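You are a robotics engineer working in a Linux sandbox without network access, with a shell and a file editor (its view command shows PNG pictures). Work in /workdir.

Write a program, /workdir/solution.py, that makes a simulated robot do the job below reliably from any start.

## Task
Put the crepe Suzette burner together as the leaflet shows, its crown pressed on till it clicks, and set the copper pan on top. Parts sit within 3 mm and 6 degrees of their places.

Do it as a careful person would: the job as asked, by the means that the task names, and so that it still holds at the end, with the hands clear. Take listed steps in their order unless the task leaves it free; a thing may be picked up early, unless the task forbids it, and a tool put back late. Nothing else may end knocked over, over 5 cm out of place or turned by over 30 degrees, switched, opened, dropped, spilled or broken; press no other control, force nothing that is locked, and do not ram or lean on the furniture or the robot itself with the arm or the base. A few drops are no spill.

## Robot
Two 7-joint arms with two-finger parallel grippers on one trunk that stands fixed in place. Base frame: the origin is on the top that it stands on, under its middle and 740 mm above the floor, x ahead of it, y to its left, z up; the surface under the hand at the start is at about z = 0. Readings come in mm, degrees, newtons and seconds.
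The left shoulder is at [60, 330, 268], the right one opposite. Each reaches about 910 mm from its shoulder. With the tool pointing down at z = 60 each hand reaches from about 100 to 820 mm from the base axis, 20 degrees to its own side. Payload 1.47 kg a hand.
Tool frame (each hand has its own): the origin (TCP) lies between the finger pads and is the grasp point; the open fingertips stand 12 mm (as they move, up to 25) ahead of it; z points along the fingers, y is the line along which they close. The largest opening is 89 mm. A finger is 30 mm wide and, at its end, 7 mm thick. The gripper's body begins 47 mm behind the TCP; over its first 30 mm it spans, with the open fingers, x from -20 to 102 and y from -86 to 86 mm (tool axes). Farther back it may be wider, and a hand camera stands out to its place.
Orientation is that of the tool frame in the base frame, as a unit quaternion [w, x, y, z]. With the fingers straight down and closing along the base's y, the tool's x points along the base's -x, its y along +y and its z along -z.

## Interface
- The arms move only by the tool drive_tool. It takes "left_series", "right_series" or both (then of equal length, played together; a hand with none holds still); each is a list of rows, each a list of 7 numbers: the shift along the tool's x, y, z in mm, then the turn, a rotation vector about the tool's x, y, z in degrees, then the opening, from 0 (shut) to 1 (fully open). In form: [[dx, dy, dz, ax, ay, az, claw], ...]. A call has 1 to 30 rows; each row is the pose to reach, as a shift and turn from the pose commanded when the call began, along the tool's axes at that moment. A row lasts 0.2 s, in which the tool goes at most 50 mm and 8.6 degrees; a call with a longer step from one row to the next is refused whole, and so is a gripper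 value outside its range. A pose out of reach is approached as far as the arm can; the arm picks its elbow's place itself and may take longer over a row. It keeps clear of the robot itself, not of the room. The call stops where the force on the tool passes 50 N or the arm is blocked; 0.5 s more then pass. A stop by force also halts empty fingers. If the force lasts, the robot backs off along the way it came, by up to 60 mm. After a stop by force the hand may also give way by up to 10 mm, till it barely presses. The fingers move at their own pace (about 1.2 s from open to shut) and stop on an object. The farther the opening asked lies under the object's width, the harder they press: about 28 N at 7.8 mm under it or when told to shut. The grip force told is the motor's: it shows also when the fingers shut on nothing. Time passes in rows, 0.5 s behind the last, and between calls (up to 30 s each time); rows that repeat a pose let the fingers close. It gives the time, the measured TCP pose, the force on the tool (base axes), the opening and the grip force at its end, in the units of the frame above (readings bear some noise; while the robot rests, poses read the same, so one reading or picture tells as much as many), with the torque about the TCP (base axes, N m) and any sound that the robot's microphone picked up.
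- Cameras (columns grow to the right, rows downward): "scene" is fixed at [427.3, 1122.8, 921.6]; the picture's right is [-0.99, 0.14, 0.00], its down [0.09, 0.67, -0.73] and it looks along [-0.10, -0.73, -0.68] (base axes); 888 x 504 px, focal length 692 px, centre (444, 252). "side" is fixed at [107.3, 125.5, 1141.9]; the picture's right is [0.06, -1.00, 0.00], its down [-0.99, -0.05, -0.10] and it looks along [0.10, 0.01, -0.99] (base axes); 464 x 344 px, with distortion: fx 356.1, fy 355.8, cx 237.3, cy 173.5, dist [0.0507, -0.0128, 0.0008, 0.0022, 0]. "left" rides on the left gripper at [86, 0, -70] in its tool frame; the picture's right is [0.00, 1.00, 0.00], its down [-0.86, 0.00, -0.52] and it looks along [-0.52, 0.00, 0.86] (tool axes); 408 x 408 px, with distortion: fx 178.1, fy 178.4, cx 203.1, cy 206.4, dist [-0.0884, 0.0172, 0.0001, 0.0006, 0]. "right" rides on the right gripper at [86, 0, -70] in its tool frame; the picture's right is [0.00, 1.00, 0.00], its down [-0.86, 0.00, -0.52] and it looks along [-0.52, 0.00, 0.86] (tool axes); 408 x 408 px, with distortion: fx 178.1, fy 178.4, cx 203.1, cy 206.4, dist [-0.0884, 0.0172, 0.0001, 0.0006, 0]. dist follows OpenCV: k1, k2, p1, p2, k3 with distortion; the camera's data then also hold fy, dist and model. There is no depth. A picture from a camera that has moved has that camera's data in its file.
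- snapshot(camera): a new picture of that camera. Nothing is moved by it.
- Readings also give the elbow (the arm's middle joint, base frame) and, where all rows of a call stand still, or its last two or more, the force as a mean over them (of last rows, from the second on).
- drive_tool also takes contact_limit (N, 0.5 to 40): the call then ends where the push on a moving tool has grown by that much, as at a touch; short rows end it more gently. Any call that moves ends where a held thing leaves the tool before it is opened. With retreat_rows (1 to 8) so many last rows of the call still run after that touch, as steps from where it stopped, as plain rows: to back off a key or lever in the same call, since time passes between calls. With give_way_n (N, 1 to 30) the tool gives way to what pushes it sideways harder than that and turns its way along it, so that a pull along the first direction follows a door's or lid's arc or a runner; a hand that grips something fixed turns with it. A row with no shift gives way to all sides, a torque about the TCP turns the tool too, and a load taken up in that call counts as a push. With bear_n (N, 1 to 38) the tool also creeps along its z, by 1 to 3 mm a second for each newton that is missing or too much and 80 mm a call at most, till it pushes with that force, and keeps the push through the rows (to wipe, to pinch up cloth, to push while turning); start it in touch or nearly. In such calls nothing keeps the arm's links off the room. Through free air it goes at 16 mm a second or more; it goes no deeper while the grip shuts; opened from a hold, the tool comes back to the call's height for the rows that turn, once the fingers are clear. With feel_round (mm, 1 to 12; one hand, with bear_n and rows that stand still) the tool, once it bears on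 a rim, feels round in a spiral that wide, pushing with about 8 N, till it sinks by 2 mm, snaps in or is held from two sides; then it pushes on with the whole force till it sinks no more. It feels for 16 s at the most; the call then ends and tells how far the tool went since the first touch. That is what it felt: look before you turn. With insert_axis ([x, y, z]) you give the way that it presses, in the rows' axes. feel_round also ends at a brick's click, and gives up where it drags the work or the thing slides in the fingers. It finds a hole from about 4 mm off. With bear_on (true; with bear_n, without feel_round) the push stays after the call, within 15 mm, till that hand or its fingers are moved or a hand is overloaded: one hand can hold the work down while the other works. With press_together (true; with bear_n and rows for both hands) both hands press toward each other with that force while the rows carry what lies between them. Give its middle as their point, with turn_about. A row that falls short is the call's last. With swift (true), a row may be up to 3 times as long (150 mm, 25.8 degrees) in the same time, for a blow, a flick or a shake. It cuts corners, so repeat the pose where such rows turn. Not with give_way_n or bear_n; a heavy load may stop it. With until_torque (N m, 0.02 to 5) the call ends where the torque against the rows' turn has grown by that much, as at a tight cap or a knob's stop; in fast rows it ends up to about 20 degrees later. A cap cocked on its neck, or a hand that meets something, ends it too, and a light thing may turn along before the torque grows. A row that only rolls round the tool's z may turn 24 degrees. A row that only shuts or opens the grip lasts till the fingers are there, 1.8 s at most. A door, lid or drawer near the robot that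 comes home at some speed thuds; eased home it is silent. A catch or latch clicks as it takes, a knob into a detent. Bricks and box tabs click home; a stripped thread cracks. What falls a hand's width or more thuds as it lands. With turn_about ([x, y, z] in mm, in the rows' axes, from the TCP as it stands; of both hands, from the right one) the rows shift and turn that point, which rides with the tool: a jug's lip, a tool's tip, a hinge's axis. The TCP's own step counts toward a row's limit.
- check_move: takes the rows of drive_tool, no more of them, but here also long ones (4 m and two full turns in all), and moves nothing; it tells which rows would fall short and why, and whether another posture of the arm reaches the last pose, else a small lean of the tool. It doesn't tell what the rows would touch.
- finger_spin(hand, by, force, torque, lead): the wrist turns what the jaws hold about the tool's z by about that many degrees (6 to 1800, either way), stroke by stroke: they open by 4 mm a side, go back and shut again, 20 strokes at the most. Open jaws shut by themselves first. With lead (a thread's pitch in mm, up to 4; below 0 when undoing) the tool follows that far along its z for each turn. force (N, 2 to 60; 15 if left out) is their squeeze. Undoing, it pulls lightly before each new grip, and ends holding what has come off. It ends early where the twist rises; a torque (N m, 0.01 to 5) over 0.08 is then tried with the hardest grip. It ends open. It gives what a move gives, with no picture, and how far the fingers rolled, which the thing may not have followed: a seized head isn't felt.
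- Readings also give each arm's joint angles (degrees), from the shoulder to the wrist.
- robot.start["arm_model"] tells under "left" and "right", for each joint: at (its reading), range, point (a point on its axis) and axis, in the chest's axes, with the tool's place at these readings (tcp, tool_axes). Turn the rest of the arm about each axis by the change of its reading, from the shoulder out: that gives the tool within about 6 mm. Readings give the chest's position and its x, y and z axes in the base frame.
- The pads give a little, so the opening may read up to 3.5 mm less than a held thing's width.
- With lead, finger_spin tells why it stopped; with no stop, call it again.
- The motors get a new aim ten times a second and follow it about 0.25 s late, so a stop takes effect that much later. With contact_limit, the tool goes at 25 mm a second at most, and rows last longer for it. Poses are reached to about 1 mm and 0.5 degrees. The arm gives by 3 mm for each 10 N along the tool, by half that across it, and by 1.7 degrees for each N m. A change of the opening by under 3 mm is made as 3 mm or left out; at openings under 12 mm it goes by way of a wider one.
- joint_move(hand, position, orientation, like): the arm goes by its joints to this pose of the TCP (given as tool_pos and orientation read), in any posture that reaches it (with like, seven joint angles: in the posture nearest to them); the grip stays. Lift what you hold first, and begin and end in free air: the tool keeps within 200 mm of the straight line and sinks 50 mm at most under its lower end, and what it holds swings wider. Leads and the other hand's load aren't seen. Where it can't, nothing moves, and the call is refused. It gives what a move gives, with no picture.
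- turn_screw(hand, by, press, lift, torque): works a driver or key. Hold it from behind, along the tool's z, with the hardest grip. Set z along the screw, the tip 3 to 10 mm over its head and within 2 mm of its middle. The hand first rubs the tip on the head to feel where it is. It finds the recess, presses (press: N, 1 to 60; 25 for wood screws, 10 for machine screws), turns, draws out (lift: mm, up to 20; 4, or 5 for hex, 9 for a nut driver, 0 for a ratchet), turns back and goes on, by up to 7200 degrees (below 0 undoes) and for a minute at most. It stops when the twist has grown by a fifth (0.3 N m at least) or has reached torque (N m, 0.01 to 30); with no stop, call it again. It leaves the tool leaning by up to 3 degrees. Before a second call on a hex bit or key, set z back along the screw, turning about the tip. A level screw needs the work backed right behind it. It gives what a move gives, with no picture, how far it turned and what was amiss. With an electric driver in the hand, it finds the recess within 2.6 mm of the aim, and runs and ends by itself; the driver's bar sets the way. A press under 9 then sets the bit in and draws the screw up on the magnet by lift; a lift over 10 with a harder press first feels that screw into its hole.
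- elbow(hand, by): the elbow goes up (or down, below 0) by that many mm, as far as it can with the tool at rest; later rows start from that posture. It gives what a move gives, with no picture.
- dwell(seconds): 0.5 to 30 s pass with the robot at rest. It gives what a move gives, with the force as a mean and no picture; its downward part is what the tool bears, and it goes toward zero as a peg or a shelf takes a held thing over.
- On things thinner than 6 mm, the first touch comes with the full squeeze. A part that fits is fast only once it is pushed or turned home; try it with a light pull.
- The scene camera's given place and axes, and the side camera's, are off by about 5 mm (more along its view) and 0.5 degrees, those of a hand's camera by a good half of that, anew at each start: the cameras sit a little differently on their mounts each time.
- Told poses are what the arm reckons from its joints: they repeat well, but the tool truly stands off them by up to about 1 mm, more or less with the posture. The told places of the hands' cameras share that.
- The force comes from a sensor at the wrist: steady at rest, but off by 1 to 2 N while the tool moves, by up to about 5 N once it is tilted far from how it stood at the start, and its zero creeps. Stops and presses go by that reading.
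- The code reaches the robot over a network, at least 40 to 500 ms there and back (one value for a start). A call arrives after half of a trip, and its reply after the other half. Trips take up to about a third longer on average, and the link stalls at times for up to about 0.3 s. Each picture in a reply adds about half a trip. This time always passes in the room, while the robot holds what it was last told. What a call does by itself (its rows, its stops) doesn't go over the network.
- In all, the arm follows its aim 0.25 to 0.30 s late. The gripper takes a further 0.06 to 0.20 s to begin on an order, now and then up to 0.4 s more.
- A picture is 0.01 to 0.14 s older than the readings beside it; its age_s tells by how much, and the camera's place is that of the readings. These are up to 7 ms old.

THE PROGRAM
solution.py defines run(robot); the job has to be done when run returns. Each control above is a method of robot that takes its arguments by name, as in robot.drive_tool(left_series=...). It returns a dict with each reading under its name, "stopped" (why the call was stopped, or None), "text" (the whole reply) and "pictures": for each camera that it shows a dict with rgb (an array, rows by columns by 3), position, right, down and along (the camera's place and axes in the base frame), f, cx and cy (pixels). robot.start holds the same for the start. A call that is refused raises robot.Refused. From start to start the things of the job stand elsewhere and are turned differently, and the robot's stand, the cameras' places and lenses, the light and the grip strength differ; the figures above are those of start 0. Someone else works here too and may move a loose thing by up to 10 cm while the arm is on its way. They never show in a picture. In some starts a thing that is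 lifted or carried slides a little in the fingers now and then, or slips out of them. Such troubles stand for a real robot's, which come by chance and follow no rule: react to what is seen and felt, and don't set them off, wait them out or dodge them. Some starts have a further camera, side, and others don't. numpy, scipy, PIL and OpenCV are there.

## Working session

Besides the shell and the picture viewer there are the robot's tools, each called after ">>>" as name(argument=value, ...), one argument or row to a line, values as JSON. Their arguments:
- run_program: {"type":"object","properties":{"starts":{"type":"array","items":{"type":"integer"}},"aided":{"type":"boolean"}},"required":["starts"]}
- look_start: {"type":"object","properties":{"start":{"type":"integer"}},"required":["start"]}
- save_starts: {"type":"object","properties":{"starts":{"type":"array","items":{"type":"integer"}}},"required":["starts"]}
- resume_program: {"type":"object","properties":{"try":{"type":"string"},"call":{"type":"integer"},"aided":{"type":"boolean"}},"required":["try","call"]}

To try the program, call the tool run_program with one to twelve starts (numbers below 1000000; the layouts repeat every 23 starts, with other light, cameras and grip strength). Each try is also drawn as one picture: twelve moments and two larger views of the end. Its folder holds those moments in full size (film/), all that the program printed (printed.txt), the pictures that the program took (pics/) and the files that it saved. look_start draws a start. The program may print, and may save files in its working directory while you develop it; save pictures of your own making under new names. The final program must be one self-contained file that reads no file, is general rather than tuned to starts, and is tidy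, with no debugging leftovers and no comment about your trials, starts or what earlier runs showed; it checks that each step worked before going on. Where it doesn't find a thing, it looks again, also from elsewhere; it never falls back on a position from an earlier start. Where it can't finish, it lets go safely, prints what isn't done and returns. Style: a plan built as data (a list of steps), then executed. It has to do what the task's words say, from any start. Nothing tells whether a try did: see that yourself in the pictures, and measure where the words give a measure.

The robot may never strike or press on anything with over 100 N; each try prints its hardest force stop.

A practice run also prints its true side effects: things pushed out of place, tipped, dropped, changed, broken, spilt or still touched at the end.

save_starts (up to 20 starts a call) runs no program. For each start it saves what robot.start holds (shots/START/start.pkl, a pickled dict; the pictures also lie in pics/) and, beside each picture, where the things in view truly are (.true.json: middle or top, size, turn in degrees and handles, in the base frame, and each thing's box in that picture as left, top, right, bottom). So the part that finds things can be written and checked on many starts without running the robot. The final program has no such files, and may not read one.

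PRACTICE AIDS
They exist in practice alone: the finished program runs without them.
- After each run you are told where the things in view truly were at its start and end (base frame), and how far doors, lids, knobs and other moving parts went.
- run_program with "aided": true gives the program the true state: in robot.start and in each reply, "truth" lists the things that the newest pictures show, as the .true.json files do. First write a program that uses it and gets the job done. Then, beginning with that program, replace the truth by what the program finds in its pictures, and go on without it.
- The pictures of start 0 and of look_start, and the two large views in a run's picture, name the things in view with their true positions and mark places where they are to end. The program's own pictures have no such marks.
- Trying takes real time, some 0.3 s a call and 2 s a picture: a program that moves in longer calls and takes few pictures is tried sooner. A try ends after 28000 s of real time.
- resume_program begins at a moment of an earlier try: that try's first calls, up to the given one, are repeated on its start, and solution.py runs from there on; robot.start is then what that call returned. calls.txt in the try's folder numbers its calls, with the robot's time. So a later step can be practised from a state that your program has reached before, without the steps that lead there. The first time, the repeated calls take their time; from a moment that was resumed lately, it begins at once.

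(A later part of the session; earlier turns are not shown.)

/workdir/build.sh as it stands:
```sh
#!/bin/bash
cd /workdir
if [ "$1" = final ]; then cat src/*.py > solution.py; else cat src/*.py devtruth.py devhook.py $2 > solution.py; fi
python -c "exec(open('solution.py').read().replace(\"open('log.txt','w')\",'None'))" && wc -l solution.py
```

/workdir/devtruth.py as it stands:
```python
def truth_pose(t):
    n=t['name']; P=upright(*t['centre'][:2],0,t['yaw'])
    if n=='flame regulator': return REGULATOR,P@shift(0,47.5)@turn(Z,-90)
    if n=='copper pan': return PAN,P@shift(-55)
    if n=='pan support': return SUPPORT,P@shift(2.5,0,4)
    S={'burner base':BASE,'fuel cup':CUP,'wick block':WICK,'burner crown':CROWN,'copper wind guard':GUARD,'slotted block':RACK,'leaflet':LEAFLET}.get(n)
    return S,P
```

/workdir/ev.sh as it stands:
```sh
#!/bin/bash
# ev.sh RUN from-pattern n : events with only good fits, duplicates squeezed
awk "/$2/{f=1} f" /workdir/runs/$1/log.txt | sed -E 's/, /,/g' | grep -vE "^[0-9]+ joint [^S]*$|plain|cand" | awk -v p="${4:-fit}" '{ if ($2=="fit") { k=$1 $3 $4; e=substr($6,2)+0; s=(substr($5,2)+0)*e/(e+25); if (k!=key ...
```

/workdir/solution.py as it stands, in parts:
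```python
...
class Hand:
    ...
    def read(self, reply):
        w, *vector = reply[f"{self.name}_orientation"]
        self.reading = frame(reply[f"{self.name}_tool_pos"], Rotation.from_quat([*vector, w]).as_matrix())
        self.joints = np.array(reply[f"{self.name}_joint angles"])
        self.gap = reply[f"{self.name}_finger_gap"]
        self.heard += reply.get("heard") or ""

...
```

>>> resume_program(
  try="052_start201",
  call=89,
  aided=true,
)

```text
start 201: the program ran to its end; ended at 609 s after 120 calls; force stops 0; side effects: none; picture: runs/056_start201/film.png
truly, at the start (base frame, mm): burner base middle [375.0, 144.0, 36.0], turned -11.0 degrees; fuel cup middle [196.0, 268.0, 18.0], turned 87.0 degrees; wick block middle [143.0, 559.0, 27.0], turned 11.0 degrees; flame regulator middle [392.0, 302.0, 8.0], turned 98.0 degrees; copper wind guard middle [186.0, 56.0, 42.0], turned -100.0 degrees; pan support middle [369.0, 506.0, 29.0], turned -121.0 degrees; pan support middle [407.0, 483.0, 29.0], turned -121.0 degrees; pan support middle [445.0, 459.0, 29.0], turned -121.0 degrees; copper pan middle [403.0, -290.0, 22.0], turned -79.0 degrees; burner crown middle [224.0, 457.0, 7.0], turned 32.0 degrees; slotted block middle [406.0, 481.0, 8.0], turned -121.0 degrees; leaflet middle [658.0, 163.0, 133.0], turned -90.0 degrees; bag of sugar middle [707.0, 670.0, 69.0], turned -100.0 degrees
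truly, at the end (base frame, mm): burner base middle [375.0, 144.0, 36.0], turned -11.0 degrees; fuel cup middle [375.0, 144.0, 42.0], turned 106.0 degrees; wick block middle [375.0, 144.0, 55.0], turned 77.0 degrees; flame regulator middle [392.0, 302.0, 8.0], turned 98.0 degrees; copper wind guard middle [186.0, 56.0, 42.0], turned -100.0 degrees; pan support middle [369.0, 506.0, 29.0], turned -121.0 degrees; pan support middle [407.0, 483.0, 29.0], turned -121.0 degrees; pan support middle [445.0, 459.0, 29.0], turned -121.0 degrees; copper pan middle [403.0, -290.0, 22.0], turned -79.0 degrees; burner crown middle [224.0, 457.0, 7.0], turned 32.0 degrees; leaflet middle [658.0, 163.0, 133.0], turned -90.0 degrees; slotted block middle [406.0, 481.0, 8.0], turned -121.0 degrees
put the wick block in the cup: the wick block is not where it was
```

```bash
cd /workdir; for r in $(ls runs | tail -1); do echo $r; ./ev.sh $r "=====" 200 | grep -vE "drive . [^S]*$|fit base|held|REFUSED|fit reg|fit cro" | cut -c1-100 | head -48; done
```

```text
056_start201
187 ===== put the wick block in the cup
187 PRINT put the wick block in the cup: the wick block is not where it was
192 fit block v[1,2] s0.26 e209 err[2.1 -15.5 z0.1/-18 y0 t0.0/119]
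199 fit block v[1,2,3] s0.62 e325 err[4.7 -23.2 z31.1/-18 y0 t119.4/119]
242 fit block v[4,5] s0.23 e167 err[1.5 -7.7 z0.1/-18 y0 t0.0/119]
248 fit block v[4,5,6] s0.54 e250 err[5.5 -22.3 z29.1/-18 y0 t119.0/119]
312 fit block v[7,8,9,10,11,12,13,14,15] s0.18 e91 err[282.7 -694.3 z0.0/-18 y0 t0.0/119]
324 fit block v[16,17] s0.24 e157 err[312.2 -686.6 z-0.1/-18 y0 t0.0/119]
333 fit block v[16,17,18] s0.27 e252 err[286.1 -731.5 z16.3/-18 y0 t84.4/119]
367 fit block v[19,20] s0.17 e185 err[13.2 -672.9 z0.1/-18 y0 t0.2/119]
374 fit block v[19,20,21] s0.34 e274 err[-18.5 -626.8 z11.6/-18 y0 t94.6/119]
410 fit block v[22,23] s0.21 e112 err[14.2 -672.7 z-0.1/-18 y0 t0.1/119]
412 fit block v[22,23,24] s0.29 e163 err[22.6 -694.3 z21.2/-18 y0 t88.3/119]
440 fit block v[25,26] s0.20 e176 err[24.7 -669.9 z0.1/-18 y0 t0.0/119]
442 fit block v[25,26,27] s0.32 e172 err[22.6 -707.1 z20.3/-18 y0 t90.4/119]
477 fit block v[28,29] s0.17 e183 err[12.7 -673 z0.2/-18 y0 t0.1/119]
484 fit block v[28,29,30] s0.32 e271 err[31.8 -733.2 z19.0/-18 y0 t84.3/119]
484 --- no choice
484 --- no choice
484 --- choice left cost 16.59 grasp 10 tilt 75.0
522 fit block v[31] s0.68 e136 err[5.1 -23.2 z31.3/-18 y0 t119.4/119]
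522 fit block v[31] s0.00 e0 err[-0.1 1.3 z0.0/0 y-0.3 t0.0/0]
527 fit block v[32] s0.79 e155 err[5.5 -23.8 z30.8/-18 y0 t119.4/119]
527 fit block v[31,32] s0.66 e290 err[5.5 -23.5 z31.0/-18 y0 t119.4/119]
532 fit block v[33] s0.77 e132 err[5.5 -23.8 z30.8/-18 y0 t119.1/120]
535 fit block v[34] s0.85 e135 err[5.1 -23.7 z58.6/9 y0 t119.3/120]
549 fit block v[35] s0.78 e134 err[-27.6 -0.7 z131.2/110 y0 t89.8/90]
554 fit block v[36] s0.74 e139 err[-27.9 -0.3 z45.9/25 y0 t89.8/90]
558 drive l [335,-55.8,32.9] F [0,1,0] gap 41.6 N28 STOP stopped in row 11 (left hand): the force on
558 fit block v[37] s0.77 e124 err[-27.5 -0.3 z21.0/-1 y0 t89.8/90]
563 --- choice left cost 5.18 grasp 5 tilt 45.0
569 fit block v[38] s0.58 e96 err[-28 1.3 z20.3/-4 y0 t89.8/90]
569 fit pan v[38] s0.65 e286 err[-0.2 -0.2 z-0.4/0 y0.2 t0.1/0]
569 fit guard v[38] s0.71 e505 err[-2.1 -0.3 z0.4/0 y0.6 t0.0/0]
574 fit block v[39] s0.73 e122 err[-27.9 -0.2 z22.2/-4 y0 t90.5/90]
574 fit block v[38,39] s0.67 e215 err[-27.9 -0.2 z22.8/-4 y0 t90.5/90]
579 fit block v[40] s0.74 e111 err[-27.4 -0.2 z22.2/-4 y0 t90.5/90]
582 fit block v[41] s0.76 e115 err[-27.9 -0.4 z49.9/24 y0 t90.5/90]
594 fit block v[42] s0.79 e116 err[-1.1 -0.9 z97.8/97 y0 t0.7/1]
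597 fit block v[43] s0.76 e118 err[-0.7 -0.9 z65.8/65 y0 t0.4/0]
602 drive l [382.6,140.5,91.5] F [-1,1,1] gap 13.6 N28 STOP stopped in row 16 (left hand): the force
602 fit block v[44] s0.72 e28 err[18.1 -8.4 z4.6/28 y0 t13.2/0]
608 fit block v[45,46] s0.82 e157 err[-1.1 0.2 z27.9/28 y0 t0.5/0]
608 MISFIT block [-0.6,0.07,01] err[-0.7 0 z28.0/28 y0 t0.0/0] err[-0.7 -0.3 z0.1/0 y0.6 t0.0/0]
608 SITS block True [-0.6,-0.2,0,0,0,0]
608 DONE block [-0.1,0.3,0,0,0,0] err[-0.7 0 z28.0/28 y0 t0.0/0] 
```

```bash
cd /workdir; cp -r src src_056; sed -i '$d' drop.py; echo "CHANCE={CUP:.4,WICK:.45,CROWN:.45,REGULATOR:.45,GUARD:.25,SUPPORT:.15,PAN:.25}; TIP=[]; WANT={k:(10,130) for k in CHANCE}" >> drop.py; ./build.sh dev drop.py; cat rs.py
```

```text
2582 solution.py
import sys,re,glob
# rs.py RUNPREFIX : one-line-per-event summary
for d in sorted(glob.glob(f'runs/{sys.argv[1]}*'),key=lambda d:int(d.split('start')[1])):
    L=open(d+'/log.txt').read().split('\n'); o=[]; tries=0; step=''
    for i,l in enumerate(L):
        if ' ===== ' in l: tries=0; step=l.split('===== ')[1]
        if 'STOP stopped in row' in l: tries+=1
        if 'left the tool' in l or 'thud' in l: o.append('SLIP@'+l.split()[0]+l[l.index('['):l.index(']')+1].replace(' ',''))
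        if ' DROP ' in l: o.append('DROP:'+l.split('DROP ')[1].split(' [')[0].split()[-1])
        if 'REFUSED' in l: o.append('R')
        if 'Traceback' in l: o.append('CRASH '+L[-3][-100:])
        if ' DONE ' in l:
            e=re.search(r'err\[(\S+) (\S+) z(\S+)/(\S+) y(\S+) t',l); w=l.split()[2][:3]
            o.append(f"{w}{tries if tries!=1 else ''}"+(f"!{e[1]},{e[2]}" if e and max(abs(float(e[1])),abs(float(e[2])))>1.8 else '')+('*' if 'snap' in l else ''))
    print(d[5:],*o)
```

>>> run_program(
  starts=[208,209,210,211,212,213,214,215],
  aided=true,
)

```text
start 208: the program ran to its end; ended at 7217 s after 1425 calls; force stops 0; side effects: none; picture: runs/057_start208/film.png
truly, at the start (base frame, mm): burner base middle [5.0, -162.0, 36.0], turned -77.0 degrees; fuel cup middle [136.0, 92.0, 18.0], turned 125.0 degrees; wick block middle [29.0, 226.0, 27.0], turned 169.0 degrees; flame regulator middle [316.0, -120.0, 8.0], turned -88.0 degrees; copper wind guard middle [244.0, -264.0, 42.0], turned -74.0 degrees; pan support middle [246.0, 141.0, 29.0], turned -126.0 degrees; pan support middle [283.0, 115.0, 29.0], turned -126.0 degrees; pan support middle [319.0, 88.0, 29.0], turned -126.0 degrees; copper pan middle [376.0, -622.0, 22.0], turned -128.0 degrees; burner crown middle [154.0, 212.0, 7.0], turned 148.0 degrees; leaflet middle [572.0, -154.0, 133.0], turned -90.0 degrees; can of fruit middle [607.0, -670.0, 58.0], turned -96.0 degrees; slotted block middle [281.0, 113.0, 8.0], turned -126.0 degrees
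truly, at the end (base frame, mm): burner base middle [4.0, -168.0, 36.0], turned -77.0 degrees; fuel cup middle [3.0, -168.0, 42.0], turned -142.0 degrees; wick block middle [2.0, -169.0, 55.0], turned -58.0 degrees; flame regulator middle [-45.0, -180.0, 72.0], turned -77.0 degrees; copper wind guard middle [143.0, -122.0, 76.0], turned 125.0 degrees; pan support middle [145.0, -202.0, 4.0], turned -70.0 degrees; pan support middle [79.0, -103.0, 35.0], turned 149.0 degrees; pan support middle [224.0, -565.0, 24.0], turned -55.0 degrees; copper pan middle [193.0, -66.0, 22.0], turned 2.0 degrees; burner crown middle [3.0, -168.0, 57.0], turned 5.0 degrees
lay the regulator on the crown: the flame regulator is not where it was
set the wind guard over them: the wind guard is not where it was
set the pan on top: the copper pan is not where it was
set the copper pan aside: it does not show how the copper pan lies in the fingers
see whether the fitted parts still sit right: the burner base is not where it was
see whether the fitted parts still sit right: the burner base is not where it was
see whether the fitted parts still sit right: the burner base is not where it was
see whether the fitted parts still sit right: the burner base is not where it was
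see whether the fitted parts still sit right: the burner base is not where it was
set pan support 1 in its notch: the burner base is not where it was
set pan support 1 in its notch: the burner base is nowhere to be seen
set pan support 1 in its notch: the burner base is nowhere to be seen
set pan support 1 in its notch: the burner base is nowhere to be seen
set pan support 1 in its notch: the burner base is nowhere to be seen
set pan support 1 in its notch: the burner base is nowhere to be seen
set pan support 1 in its notch: the burner base is nowhere to be seen
Not done: set pan support 1 in its notch; set pan support 3 in its notch; set the pan on top; take the hands away

start 209: the program ran to its end; ended at 1591 s after 683 calls; force stops 0; side effects: none; picture: runs/057_start209/film.png
truly, at the start (base frame, mm): burner base middle [425.0, 213.0, 36.0], turned -13.0 degrees; fuel cup middle [40.0, 453.0, 18.0], turned 40.0 degrees; wick block middle [261.0, 478.0, 27.0], turned -125.0 degrees; flame regulator middle [193.0, 348.0, 8.0], turned 19.0 degrees; copper wind guard middle [178.0, -4.0, 42.0], turned -109.0 degrees; pan support middle [380.0, 414.0, 29.0], turned -63.0 degrees; pan support middle [420.0, 434.0, 29.0], turned -63.0 degrees; pan support middle [460.0, 455.0, 29.0], turned -63.0 degrees; copper pan middle [494.0, -253.0, 22.0], turned -68.0 degrees; burner crown middle [429.0, 557.0, 7.0], turned -174.0 degrees; slotted block middle [421.0, 432.0, 8.0], turned -63.0 degrees; leaflet middle [643.0, 171.0, 133.0], turned -91.0 degrees
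truly, at the end (base frame, mm): burner base middle [411.0, 228.0, 36.0], turned -11.0 degrees; fuel cup middle [412.0, 228.0, 42.0], turned -23.0 degrees; wick block middle [413.0, 228.0, 55.0], turned -21.0 degrees; flame regulator middle [402.0, 182.0, 72.0], turned -14.0 degrees; copper wind guard middle [411.0, 228.0, 58.0], turned -12.0 degrees; pan support middle [356.0, 212.0, 95.0], turned -164.0 degrees; pan support middle [423.0, 283.0, 95.0], turned 76.0 degrees; pan support middle [453.0, 189.0, 95.0], turned -44.0 degrees; copper pan middle [466.0, 215.0, 134.0], turned -13.0 degrees; burner crown middle [412.0, 228.0, 57.0], turned 114.0 degrees; slotted block middle [420.0, 432.0, 8.0], turned -63.0 degrees
put the wick block in the cup: the wick block is not where it was
put the wick block in the cup: the fingers have missed the wick block
put the wick block in the cup: the fingers have missed the wick block
set the wind guard over them: the wind guard is not where it was
set the wind guard over them: the wind guard does not sit right
set pan support 1 in its notch: the pan support is not where it was
set pan support 1 in its notch: the pan support is not where it was
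The burner is put together and the pan is on top.

start 210: the program ran to its end; ended at 1285 s after 562 calls; force stops 0; side effects: none; picture: runs/057_start210/film.png
truly, at the start (base frame, mm): burner base middle [254.0, 267.0, 36.0], turned -163.0 degrees; fuel cup middle [459.0, 190.0, 18.0], turned 117.0 degrees; wick block middle [302.0, 613.0, 27.0], turned 63.0 degrees; flame regulator middle [480.0, 327.0, 8.0], turned 150.0 degrees; copper wind guard middle [315.0, 61.0, 42.0], turned -1.0 degrees; pan support middle [291.0, 442.0, 29.0], turned -102.0 degrees; pan support middle [335.0, 433.0, 29.0], turned -102.0 degrees; pan support middle [379.0, 423.0, 29.0], turned -102.0 degrees; copper pan middle [499.0, -277.0, 22.0], turned -87.0 degrees; burner crown middle [143.0, 485.0, 7.0], turned 177.0 degrees; leaflet middle [661.0, 150.0, 133.0], turned -90.0 degrees
truly, at the end (base frame, mm): burner base middle [254.0, 267.0, 36.0], turned -163.0 degrees; fuel cup middle [254.0, 267.0, 42.0], turned 162.0 degrees; wick block middle [254.0, 267.0, 55.0], turned 47.0 degrees; flame regulator middle [241.0, 313.0, 72.0], turned -163.0 degrees; copper wind guard middle [254.0, 266.0, 58.0], turned -164.0 degrees; pan support middle [293.0, 306.0, 95.0], turned 46.0 degrees; pan support middle [200.0, 280.0, 95.0], turned 165.0 degrees; pan support middle [269.0, 212.0, 95.0], turned -74.0 degrees; copper pan middle [202.0, 252.0, 134.0], turned -165.0 degrees; burner crown middle [254.0, 267.0, 57.0], turned 70.0 degrees; slotted block middle [335.0, 431.0, 8.0], turned -102.0 degrees
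put the wick block in the cup: the wick block is not where it was
set the crown over the stem: the burner crown is not where it was
lay the regulator on the crown: the flame regulator is not where it was
The burner is put together and the pan is on top.

start 211: the program ran to its end; ended at 901 s after 444 calls; force stops 0; side effects: none; picture: runs/057_start211/film.png
truly, at the start (base frame, mm): burner base middle [237.0, -324.0, 36.0], turned -96.0 degrees; fuel cup middle [286.0, 92.0, 18.0], turned 116.0 degrees; wick block middle [172.0, 9.0, 27.0], turned 44.0 degrees; flame regulator middle [179.0, -100.0, 8.0], turned -94.0 degrees; copper wind guard middle [425.0, -198.0, 42.0], turned -72.0 degrees; pan support middle [419.0, -14.0, 29.0], turned -103.0 degrees; pan support middle [463.0, -24.0, 29.0], turned -103.0 degrees; pan support middle [507.0, -34.0, 29.0], turned -103.0 degrees; copper pan middle [360.0, -571.0, 22.0], turned 178.0 degrees; burner crown middle [322.0, 264.0, 7.0], turned 56.0 degrees; slotted block middle [463.0, -26.0, 8.0], turned -103.0 degrees; leaflet middle [675.0, -313.0, 133.0], turned -90.0 degrees; bag of sugar middle [707.0, 270.0, 69.0], turned -100.0 degrees
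truly, at the end (base frame, mm): burner base middle [276.0, -324.0, 36.0], turned -91.0 degrees; wick block middle [276.0, -325.0, 55.0], turned 134.0 degrees; flame regulator middle [229.0, -324.0, 72.0], turned -92.0 degrees; copper wind guard middle [277.0, -324.0, 58.0], turned -92.0 degrees; pan support middle [250.0, -275.0, 95.0], turned 118.0 degrees; pan support middle [334.0, -326.0, 95.0], turned -2.0 degrees; pan support middle [247.0, -372.0, 95.0], turned -122.0 degrees; copper pan middle [275.0, -380.0, 134.0], turned -92.0 degrees; burner crown middle [275.0, -324.0, 57.0], turned 115.0 degrees
set the fuel cup in the base's ring: the fuel cup is not where it was
set the wind guard over them: the wind guard is not where it was
The burner is put together and the pan is on top.

start 212: the program ran to its end; ended at 2468 s after 916 calls; force stops 0; side effects: none; picture: runs/057_start212/film.png
truly, at the start (base frame, mm): burner base middle [245.0, -195.0, 36.0], turned -90.0 degrees; fuel cup middle [32.0, -124.0, 18.0], turned 78.0 degrees; wick block middle [312.0, 257.0, 27.0], turned 145.0 degrees; flame regulator middle [353.0, -3.0, 8.0], turned 113.0 degrees; copper wind guard middle [236.0, -383.0, 42.0], turned 86.0 degrees; pan support middle [241.0, 124.0, 29.0], turned -59.0 degrees; pan support middle [279.0, 147.0, 29.0], turned -59.0 degrees; pan support middle [318.0, 170.0, 29.0], turned -59.0 degrees; copper pan middle [199.0, -640.0, 22.0], turned 148.0 degrees; burner crown middle [172.0, -28.0, 7.0], turned -176.0 degrees; leaflet middle [567.0, -326.0, 133.0], turned -100.0 degrees; slotted block middle [280.0, 145.0, 8.0], turned -59.0 degrees
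truly, at the end (base frame, mm): burner base middle [356.0, -81.0, 36.0], turned -91.0 degrees; fuel cup middle [357.0, -81.0, 42.0], turned 138.0 degrees; wick block middle [314.0, 264.0, 27.0], turned -176.0 degrees; flame regulator middle [360.0, 26.0, 8.0], turned 88.0 degrees; copper wind guard middle [236.0, -383.0, 42.0], turned 86.0 degrees; pan support middle [241.0, 124.0, 29.0], turned -59.0 degrees; pan support middle [279.0, 147.0, 29.0], turned -59.0 degrees; pan support middle [318.0, 170.0, 29.0], turned -59.0 degrees; copper pan middle [199.0, -640.0, 22.0], turned 148.0 degrees; burner crown middle [172.0, -28.0, 7.0], turned -176.0 degrees
set the fuel cup in the base's ring: the fuel cup is not where it was
set the fuel cup in the base's ring: the burner base is not where it was
set the fuel cup in the base's ring: no hand can bring the fuel cup to its place
set the fuel cup in the base's ring: no hand can bring the fuel cup to its place
set the fuel cup in the base's ring: the burner base is not where it was
put the wick block in the cup: the wick block is not where it was
put the wick block in the cup: the wick block does not go in
put the wick block in the cup: the wick block does not go in
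put the wick block in the cup: the wick block does not go in
put the wick block in the cup: the wick block does not go in
put the wick block in the cup: the wick block does not go in
put the wick block in the cup: the wick block does not go in
Not done: put the wick block in the cup; set the crown over the stem; press the crown on till it clicks; make room for the handles

start 213: the program ran to its end; ended at 1250 s after 585 calls; force stops 0; side effects: none; picture: runs/057_start213/film.png
truly, at the start (base frame, mm): burner base middle [401.0, -54.0, 36.0], turned 85.0 degrees; fuel cup middle [110.0, 71.0, 18.0], turned -102.0 degrees; wick block middle [229.0, 90.0, 27.0], turned 136.0 degrees; flame regulator middle [356.0, 148.0, 8.0], turned 102.0 degrees; copper wind guard middle [510.0, 167.0, 42.0], turned 88.0 degrees; pan support middle [28.0, 155.0, 29.0], turned -35.0 degrees; pan support middle [54.0, 192.0, 29.0], turned -35.0 degrees; pan support middle [80.0, 229.0, 29.0], turned -35.0 degrees; copper pan middle [714.0, 11.0, 22.0], turned -101.0 degrees; burner crown middle [36.0, -209.0, 7.0], turned -106.0 degrees; leaflet middle [394.0, 359.0, 133.0], turned 4.0 degrees; slotted block middle [55.0, 191.0, 8.0], turned -35.0 degrees
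truly, at the end (base frame, mm): burner base middle [401.0, -54.0, 36.0], turned 85.0 degrees; fuel cup middle [401.0, -54.0, 42.0], turned -12.0 degrees; wick block middle [402.0, -54.0, 55.0], turned 101.0 degrees; flame regulator middle [451.0, -58.0, 72.0], turned 85.0 degrees; copper wind guard middle [401.0, -55.0, 58.0], turned 85.0 degrees; pan support middle [346.0, -49.0, 95.0], turned 175.0 degrees; pan support middle [434.0, -9.0, 95.0], turned 59.0 degrees; pan support middle [426.0, -106.0, 95.0], turned -65.0 degrees; copper pan middle [405.0, 1.0, 134.0], turned 86.0 degrees; burner crown middle [401.0, -54.0, 57.0], turned -109.0 degrees
set the fuel cup in the base's ring: the fuel cup is not where it was
set the fuel cup in the base's ring: the fuel cup has slid in the fingers
lay the regulator on the crown: the flame regulator is not where it was
set pan support 2 in its notch: the pan support is not where it was
set pan support 3 in its notch: the pan support is not where it was
set the pan on top: the copper pan is not where it was
set the copper pan aside: the fingers have missed the copper pan
The burner is put together and the pan is on top.

start 214: the program ran to its end; ended at 767 s after 434 calls; force stops 0; side effects: none; picture: runs/057_start214/film.png
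truly, at the start (base frame, mm): burner base middle [379.0, 211.0, 36.0], turned -24.0 degrees; fuel cup middle [199.0, 616.0, 18.0], turned 147.0 degrees; wick block middle [376.0, 633.0, 27.0], turned -50.0 degrees; flame regulator middle [92.0, 467.0, 8.0], turned -151.0 degrees; copper wind guard middle [540.0, 6.0, 42.0], turned 174.0 degrees; pan support middle [316.0, 548.0, 29.0], turned -114.0 degrees; pan support middle [357.0, 530.0, 29.0], turned -114.0 degrees; pan support middle [398.0, 512.0, 29.0], turned -114.0 degrees; copper pan middle [435.0, -229.0, 22.0], turned 22.0 degrees; burner crown middle [521.0, 587.0, 7.0], turned -161.0 degrees; slotted block middle [356.0, 528.0, 8.0], turned -114.0 degrees; leaflet middle [639.0, 312.0, 133.0], turned -87.0 degrees
truly, at the end (base frame, mm): burner base middle [372.0, 268.0, 36.0], turned -24.0 degrees; fuel cup middle [373.0, 268.0, 42.0], turned 93.0 degrees; wick block middle [374.0, 267.0, 55.0], turned -75.0 degrees; flame regulator middle [353.0, 224.0, 72.0], turned -25.0 degrees; copper wind guard middle [373.0, 267.0, 58.0], turned -24.0 degrees; pan support middle [317.0, 261.0, 95.0], turned -173.0 degrees; pan support middle [395.0, 319.0, 95.0], turned 67.0 degrees; pan support middle [407.0, 222.0, 95.0], turned -54.0 degrees; copper pan middle [423.0, 244.0, 134.0], turned -25.0 degrees; burner crown middle [373.0, 268.0, 57.0], turned -171.0 degrees; slotted block middle [356.0, 528.0, 8.0], turned -114.0 degrees
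find the parts: the burner base is not where it was
find the parts: the slotted block is not where it was
find the parts: the burner base is not where it was
find the parts: the slotted block is not where it was
find the parts: the burner base is not where it was
put the wick block in the cup: the wick block is not where it was
set the crown over the stem: the burner crown is not where it was
set pan support 2 in its notch: the pan support is not where it was
The burner is put together and the pan is on top.

start 215: the program ran to its end; ended at 2192 s after 801 calls; force stops 0; side effects: none; picture: runs/057_start215/film.png
truly, at the start (base frame, mm): burner base middle [205.0, -108.0, 36.0], turned 35.0 degrees; fuel cup middle [0.0, 189.0, 18.0], turned 12.0 degrees; wick block middle [391.0, 311.0, 27.0], turned 110.0 degrees; flame regulator middle [429.0, -143.0, 8.0], turned -2.0 degrees; copper wind guard middle [210.0, -325.0, 42.0], turned 100.0 degrees; pan support middle [313.0, 172.0, 29.0], turned -118.0 degrees; pan support middle [353.0, 151.0, 29.0], turned -118.0 degrees; pan support middle [393.0, 130.0, 29.0], turned -118.0 degrees; copper pan middle [196.0, -559.0, 22.0], turned -163.0 degrees; burner crown middle [175.0, 109.0, 7.0], turned -131.0 degrees; slotted block middle [352.0, 149.0, 8.0], turned -118.0 degrees; leaflet middle [608.0, -210.0, 133.0], turned -91.0 degrees; can of fruit middle [657.0, -670.0, 58.0], turned -96.0 degrees
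truly, at the end (base frame, mm): burner base middle [205.0, -108.0, 36.0], turned 35.0 degrees; wick block middle [207.0, -109.0, 55.0], turned 86.0 degrees; flame regulator middle [233.0, -148.0, 72.0], turned 35.0 degrees; copper wind guard middle [205.0, -108.0, 58.0], turned 35.0 degrees; pan support middle [313.0, 172.0, 29.0], turned -118.0 degrees; pan support middle [353.0, 151.0, 29.0], turned -118.0 degrees; pan support middle [188.0, -74.0, 50.0], turned 61.0 degrees; copper pan middle [196.0, -559.0, 22.0], turned -163.0 degrees; burner crown middle [206.0, -108.0, 57.0], turned -140.0 degrees
set the fuel cup in the base's ring: the fuel cup is not where it was
set the fuel cup in the base's ring: the fuel cup is not where it was
set the crown over the stem: the burner crown is not where it was
set the wind guard over them: the wind guard does not go in
set the wind guard over them: the wind guard has slid in the fingers
set pan support 1 in its notch: the pan support is not where it was
set pan support 1 in its notch: the pan support is nowhere to be seen
set pan support 1 in its notch: the pan support is nowhere to be seen
set pan support 1 in its notch: the pan support is nowhere to be seen
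set pan support 1 in its notch: the pan support is nowhere to be seen
set pan support 1 in its notch: the pan support is nowhere to be seen
set pan support 1 in its notch: the pan support is nowhere to be seen
Not done: set pan support 1 in its notch; set pan support 2 in its notch; set pan support 3 in its notch; set the pan on top; take
```

```bash
cd /workdir && ./build.sh final && wc -l solution.py && awk 'length>120' solution.py | head && python -c "import ast;ast.parse(open('solution.py').read())" && grep -n "truth\|open(\|pickle\|imwrite\|DEBUG\|dbg" solution.py | head -20; diff -rq src src_056
```

```text
2457 solution.py
2457 solution.py
```

>>> run_program(
  starts=[120,121,122,123,124,125],
)

```text
start 120: the program ran to its end; ended at 678 s after 366 calls; force stops 0; side effects: none; picture: runs/058_start120/film.png
truly, at the start (base frame, mm): burner base middle [245.0, -195.0, 36.0], turned -90.0 degrees; fuel cup middle [32.0, -124.0, 18.0], turned 78.0 degrees; wick block middle [312.0, 257.0, 27.0], turned 145.0 degrees; flame regulator middle [353.0, -3.0, 8.0], turned 113.0 degrees; copper wind guard middle [236.0, -383.0, 42.0], turned 86.0 degrees; pan support middle [241.0, 124.0, 29.0], turned -59.0 degrees; pan support middle [279.0, 147.0, 29.0], turned -59.0 degrees; pan support middle [318.0, 170.0, 29.0], turned -59.0 degrees; copper pan middle [199.0, -640.0, 22.0], turned 148.0 degrees; burner crown middle [172.0, -28.0, 7.0], turned -176.0 degrees; leaflet middle [567.0, -326.0, 133.0], turned -100.0 degrees; slotted block middle [280.0, 145.0, 8.0], turned -59.0 degrees; can of fruit middle [657.0, -720.0, 58.0], turned -96.0 degrees; bag of sugar middle [657.0, 320.0, 69.0], turned -100.0 degrees
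truly, at the end (base frame, mm): burner base middle [245.0, -195.0, 36.0], turned -90.0 degrees; fuel cup middle [246.0, -196.0, 42.0], turned 81.0 degrees; wick block middle [247.0, -196.0, 55.0], turned 160.0 degrees; flame regulator middle [199.0, -196.0, 72.0], turned -90.0 degrees; copper wind guard middle [246.0, -195.0, 58.0], turned -89.0 degrees; pan support middle [302.0, -194.0, 95.0], turned 1.0 degrees; pan support middle [219.0, -245.0, 95.0], turned -119.0 degrees; pan support middle [217.0, -148.0, 95.0], turned 121.0 degrees; copper pan middle [247.0, -250.0, 134.0], turned -89.0 degrees; burner crown middle [246.0, -196.0, 57.0], turned -176.0 degrees
set the fuel cup in the base's ring: the fuel cup is not where it was
set pan support 1 in its notch: the pan support is not where it was
The burner is put together and the pan is on top.

start 121: the program ran to its end; ended at 621 s after 361 calls; force stops 0; side effects: none; picture: runs/058_start121/film.png
truly, at the start (base frame, mm): burner base middle [401.0, -54.0, 36.0], turned 85.0 degrees; fuel cup middle [110.0, 71.0, 18.0], turned -102.0 degrees; wick block middle [229.0, 90.0, 27.0], turned 136.0 degrees; flame regulator middle [356.0, 148.0, 8.0], turned 102.0 degrees; copper wind guard middle [510.0, 167.0, 42.0], turned 88.0 degrees; pan support middle [28.0, 155.0, 29.0], turned -35.0 degrees; pan support middle [54.0, 192.0, 29.0], turned -35.0 degrees; pan support middle [80.0, 229.0, 29.0], turned -35.0 degrees; copper pan middle [714.0, 11.0, 22.0], turned -101.0 degrees; burner crown middle [36.0, -209.0, 7.0], turned -106.0 degrees; leaflet middle [394.0, 359.0, 133.0], turned 4.0 degrees
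truly, at the end (base frame, mm): burner base middle [401.0, -54.0, 36.0], turned 85.0 degrees; fuel cup middle [401.0, -54.0, 42.0], turned -27.0 degrees; wick block middle [401.0, -53.0, 55.0], turned 86.0 degrees; flame regulator middle [449.0, -57.0, 72.0], turned 85.0 degrees; copper wind guard middle [401.0, -55.0, 58.0], turned 85.0 degrees; pan support middle [345.0, -50.0, 95.0], turned 175.0 degrees; pan support middle [432.0, -9.0, 95.0], turned 56.0 degrees; pan support middle [425.0, -105.0, 95.0], turned -64.0 degrees; copper pan middle [405.0, 0.0, 134.0], turned 85.0 degrees; burner crown middle [401.0, -54.0, 57.0], turned -110.0 degrees
set the fuel cup in the base's ring: the fuel cup is not where it was
The burner is put together and the pan is on top.

start 122: the program ran to its end; ended at 653 s after 323 calls; force stops 0; side effects: none; picture: runs/058_start122/film.png
truly, at the start (base frame, mm): burner base middle [379.0, 211.0, 36.0], turned -24.0 degrees; fuel cup middle [199.0, 617.0, 18.0], turned 147.0 degrees; wick block middle [376.0, 633.0, 27.0], turned -50.0 degrees; flame regulator middle [92.0, 467.0, 8.0], turned -151.0 degrees; copper wind guard middle [540.0, 6.0, 42.0], turned 174.0 degrees; pan support middle [315.0, 548.0, 29.0], turned -114.0 degrees; pan support middle [357.0, 530.0, 29.0], turned -114.0 degrees; pan support middle [398.0, 512.0, 29.0], turned -114.0 degrees; copper pan middle [435.0, -229.0, 22.0], turned 22.0 degrees; burner crown middle [520.0, 587.0, 7.0], turned -161.0 degrees; slotted block middle [356.0, 528.0, 8.0], turned -114.0 degrees; leaflet middle [639.0, 312.0, 133.0], turned -87.0 degrees; can of fruit middle [707.0, -270.0, 58.0], turned -96.0 degrees
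truly, at the end (base frame, mm): burner base middle [379.0, 211.0, 36.0], turned -24.0 degrees; fuel cup middle [380.0, 211.0, 42.0], turned 93.0 degrees; wick block middle [379.0, 212.0, 55.0], turned -119.0 degrees; flame regulator middle [361.0, 169.0, 72.0], turned -22.0 degrees; copper wind guard middle [380.0, 211.0, 58.0], turned -23.0 degrees; pan support middle [324.0, 203.0, 95.0], turned -174.0 degrees; pan support middle [403.0, 262.0, 95.0], turned 66.0 degrees; pan support middle [414.0, 166.0, 95.0], turned -53.0 degrees; copper pan middle [430.0, 190.0, 134.0], turned -23.0 degrees; burner crown middle [380.0, 211.0, 57.0], turned 55.0 degrees; slotted block middle [356.0, 528.0, 8.0], turned -114.0 degrees
The burner is put together and the pan is on top.

start 123: the program ran to its end; ended at 572 s after 331 calls; force stops 0; side effects: none; picture: runs/058_start123/film.png
truly, at the start (base frame, mm): burner base middle [205.0, -108.0, 36.0], turned 35.0 degrees; fuel cup middle [0.0, 189.0, 18.0], turned 12.0 degrees; wick block middle [391.0, 311.0, 27.0], turned 110.0 degrees; flame regulator middle [429.0, -143.0, 8.0], turned -2.0 degrees; copper wind guard middle [210.0, -325.0, 42.0], turned 100.0 degrees; pan support middle [313.0, 172.0, 29.0], turned -118.0 degrees; pan support middle [353.0, 151.0, 29.0], turned -118.0 degrees; pan support middle [393.0, 130.0, 29.0], turned -118.0 degrees; copper pan middle [196.0, -559.0, 22.0], turned -163.0 degrees; burner crown middle [175.0, 109.0, 7.0], turned -131.0 degrees; slotted block middle [352.0, 149.0, 8.0], turned -118.0 degrees; leaflet middle [608.0, -210.0, 133.0], turned -91.0 degrees; can of fruit middle [657.0, -670.0, 58.0], turned -96.0 degrees
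truly, at the end (base frame, mm): burner base middle [205.0, -108.0, 36.0], turned 35.0 degrees; wick block middle [205.0, -109.0, 55.0], turned 24.0 degrees; flame regulator middle [233.0, -148.0, 72.0], turned 35.0 degrees; copper wind guard middle [206.0, -108.0, 58.0], turned 36.0 degrees; pan support middle [184.0, -159.0, 95.0], turned -114.0 degrees; pan support middle [262.0, -102.0, 95.0], turned 6.0 degrees; pan support middle [174.0, -62.0, 95.0], turned 126.0 degrees; copper pan middle [250.0, -75.0, 134.0], turned 36.0 degrees; burner crown middle [205.0, -109.0, 57.0], turned -110.0 degrees
The burner is put together and the pan is on top.

start 124: the program ran to its end; ended at 670 s after 348 calls; force stops 0; side effects: none; picture: runs/058_start124/film.png
truly, at the start (base frame, mm): burner base middle [403.0, -289.0, 36.0], turned 8.0 degrees; fuel cup middle [203.0, 265.0, 18.0], turned 114.0 degrees; wick block middle [163.0, 84.0, 27.0], turned 23.0 degrees; flame regulator middle [340.0, 5.0, 8.0], turned -87.0 degrees; copper wind guard middle [85.0, -178.0, 42.0], turned -167.0 degrees; pan support middle [290.0, 178.0, 29.0], turned -84.0 degrees; pan support middle [335.0, 183.0, 29.0], turned -84.0 degrees; pan support middle [380.0, 188.0, 29.0], turned -84.0 degrees; copper pan middle [204.0, -546.0, 22.0], turned -154.0 degrees; burner crown middle [28.0, 208.0, 7.0], turned -130.0 degrees; leaflet middle [623.0, -94.0, 133.0], turned -91.0 degrees; can of fruit middle [657.0, -620.0, 58.0], turned -96.0 degrees; slotted block middle [335.0, 181.0, 8.0], turned -84.0 degrees
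truly, at the end (base frame, mm): burner base middle [385.0, -279.0, 36.0], turned 8.0 degrees; fuel cup middle [386.0, -280.0, 42.0], turned 167.0 degrees; wick block middle [386.0, -280.0, 55.0], turned -44.0 degrees; flame regulator middle [392.0, -327.0, 72.0], turned 8.0 degrees; copper wind guard middle [385.0, -280.0, 58.0], turned 8.0 degrees; pan support middle [379.0, -224.0, 95.0], turned 98.0 degrees; pan support middle [438.0, -301.0, 95.0], turned -22.0 degrees; pan support middle [342.0, -315.0, 95.0], turned -142.0 degrees; copper pan middle [439.0, -273.0, 134.0], turned 6.0 degrees; burner crown middle [386.0, -280.0, 57.0], turned 147.0 degrees
The burner is put together and the pan is on top.

start 125: the program ran to its end; ended at 570 s after 348 calls; force stops 0; side effects: none; picture: runs/058_start125/film.png
truly, at the start (base frame, mm): burner base middle [404.0, 157.0, 36.0], turned -54.0 degrees; fuel cup middle [232.0, 235.0, 18.0], turned 68.0 degrees; wick block middle [403.0, 644.0, 27.0], turned -116.0 degrees; flame regulator middle [492.0, 439.0, 8.0], turned -160.0 degrees; copper wind guard middle [179.0, -31.0, 42.0], turned -146.0 degrees; pan support middle [278.0, 384.0, 29.0], turned -85.0 degrees; pan support middle [323.0, 388.0, 29.0], turned -85.0 degrees; pan support middle [368.0, 392.0, 29.0], turned -85.0 degrees; copper pan middle [357.0, -331.0, 22.0], turned -75.0 degrees; burner crown middle [250.0, 491.0, 7.0], turned 33.0 degrees; leaflet middle [674.0, 159.0, 133.0], turned -89.0 degrees
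truly, at the end (base frame, mm): burner base middle [404.0, 157.0, 36.0], turned -54.0 degrees; fuel cup middle [404.0, 157.0, 42.0], turned 39.0 degrees; wick block middle [405.0, 157.0, 55.0], turned -138.0 degrees; flame regulator middle [367.0, 129.0, 72.0], turned -54.0 degrees; copper wind guard middle [404.0, 157.0, 58.0], turned -54.0 degrees; pan support middle [353.0, 179.0, 95.0], turned 157.0 degrees; pan support middle [411.0, 102.0, 95.0], turned -83.0 degrees; pan support middle [451.0, 190.0, 95.0], turned 36.0 degrees; copper pan middle [436.0, 113.0, 134.0], turned -55.0 degrees; burner crown middle [404.0, 157.0, 57.0], turned -50.0 degrees; slotted block middle [323.0, 386.0, 8.0], turned -85.0 degrees
set the fuel cup in the base's ring: the fuel cup is not where it was
set the crown over the stem: the burner crown is not where it was
The burner is put together and the pan is on top.
```

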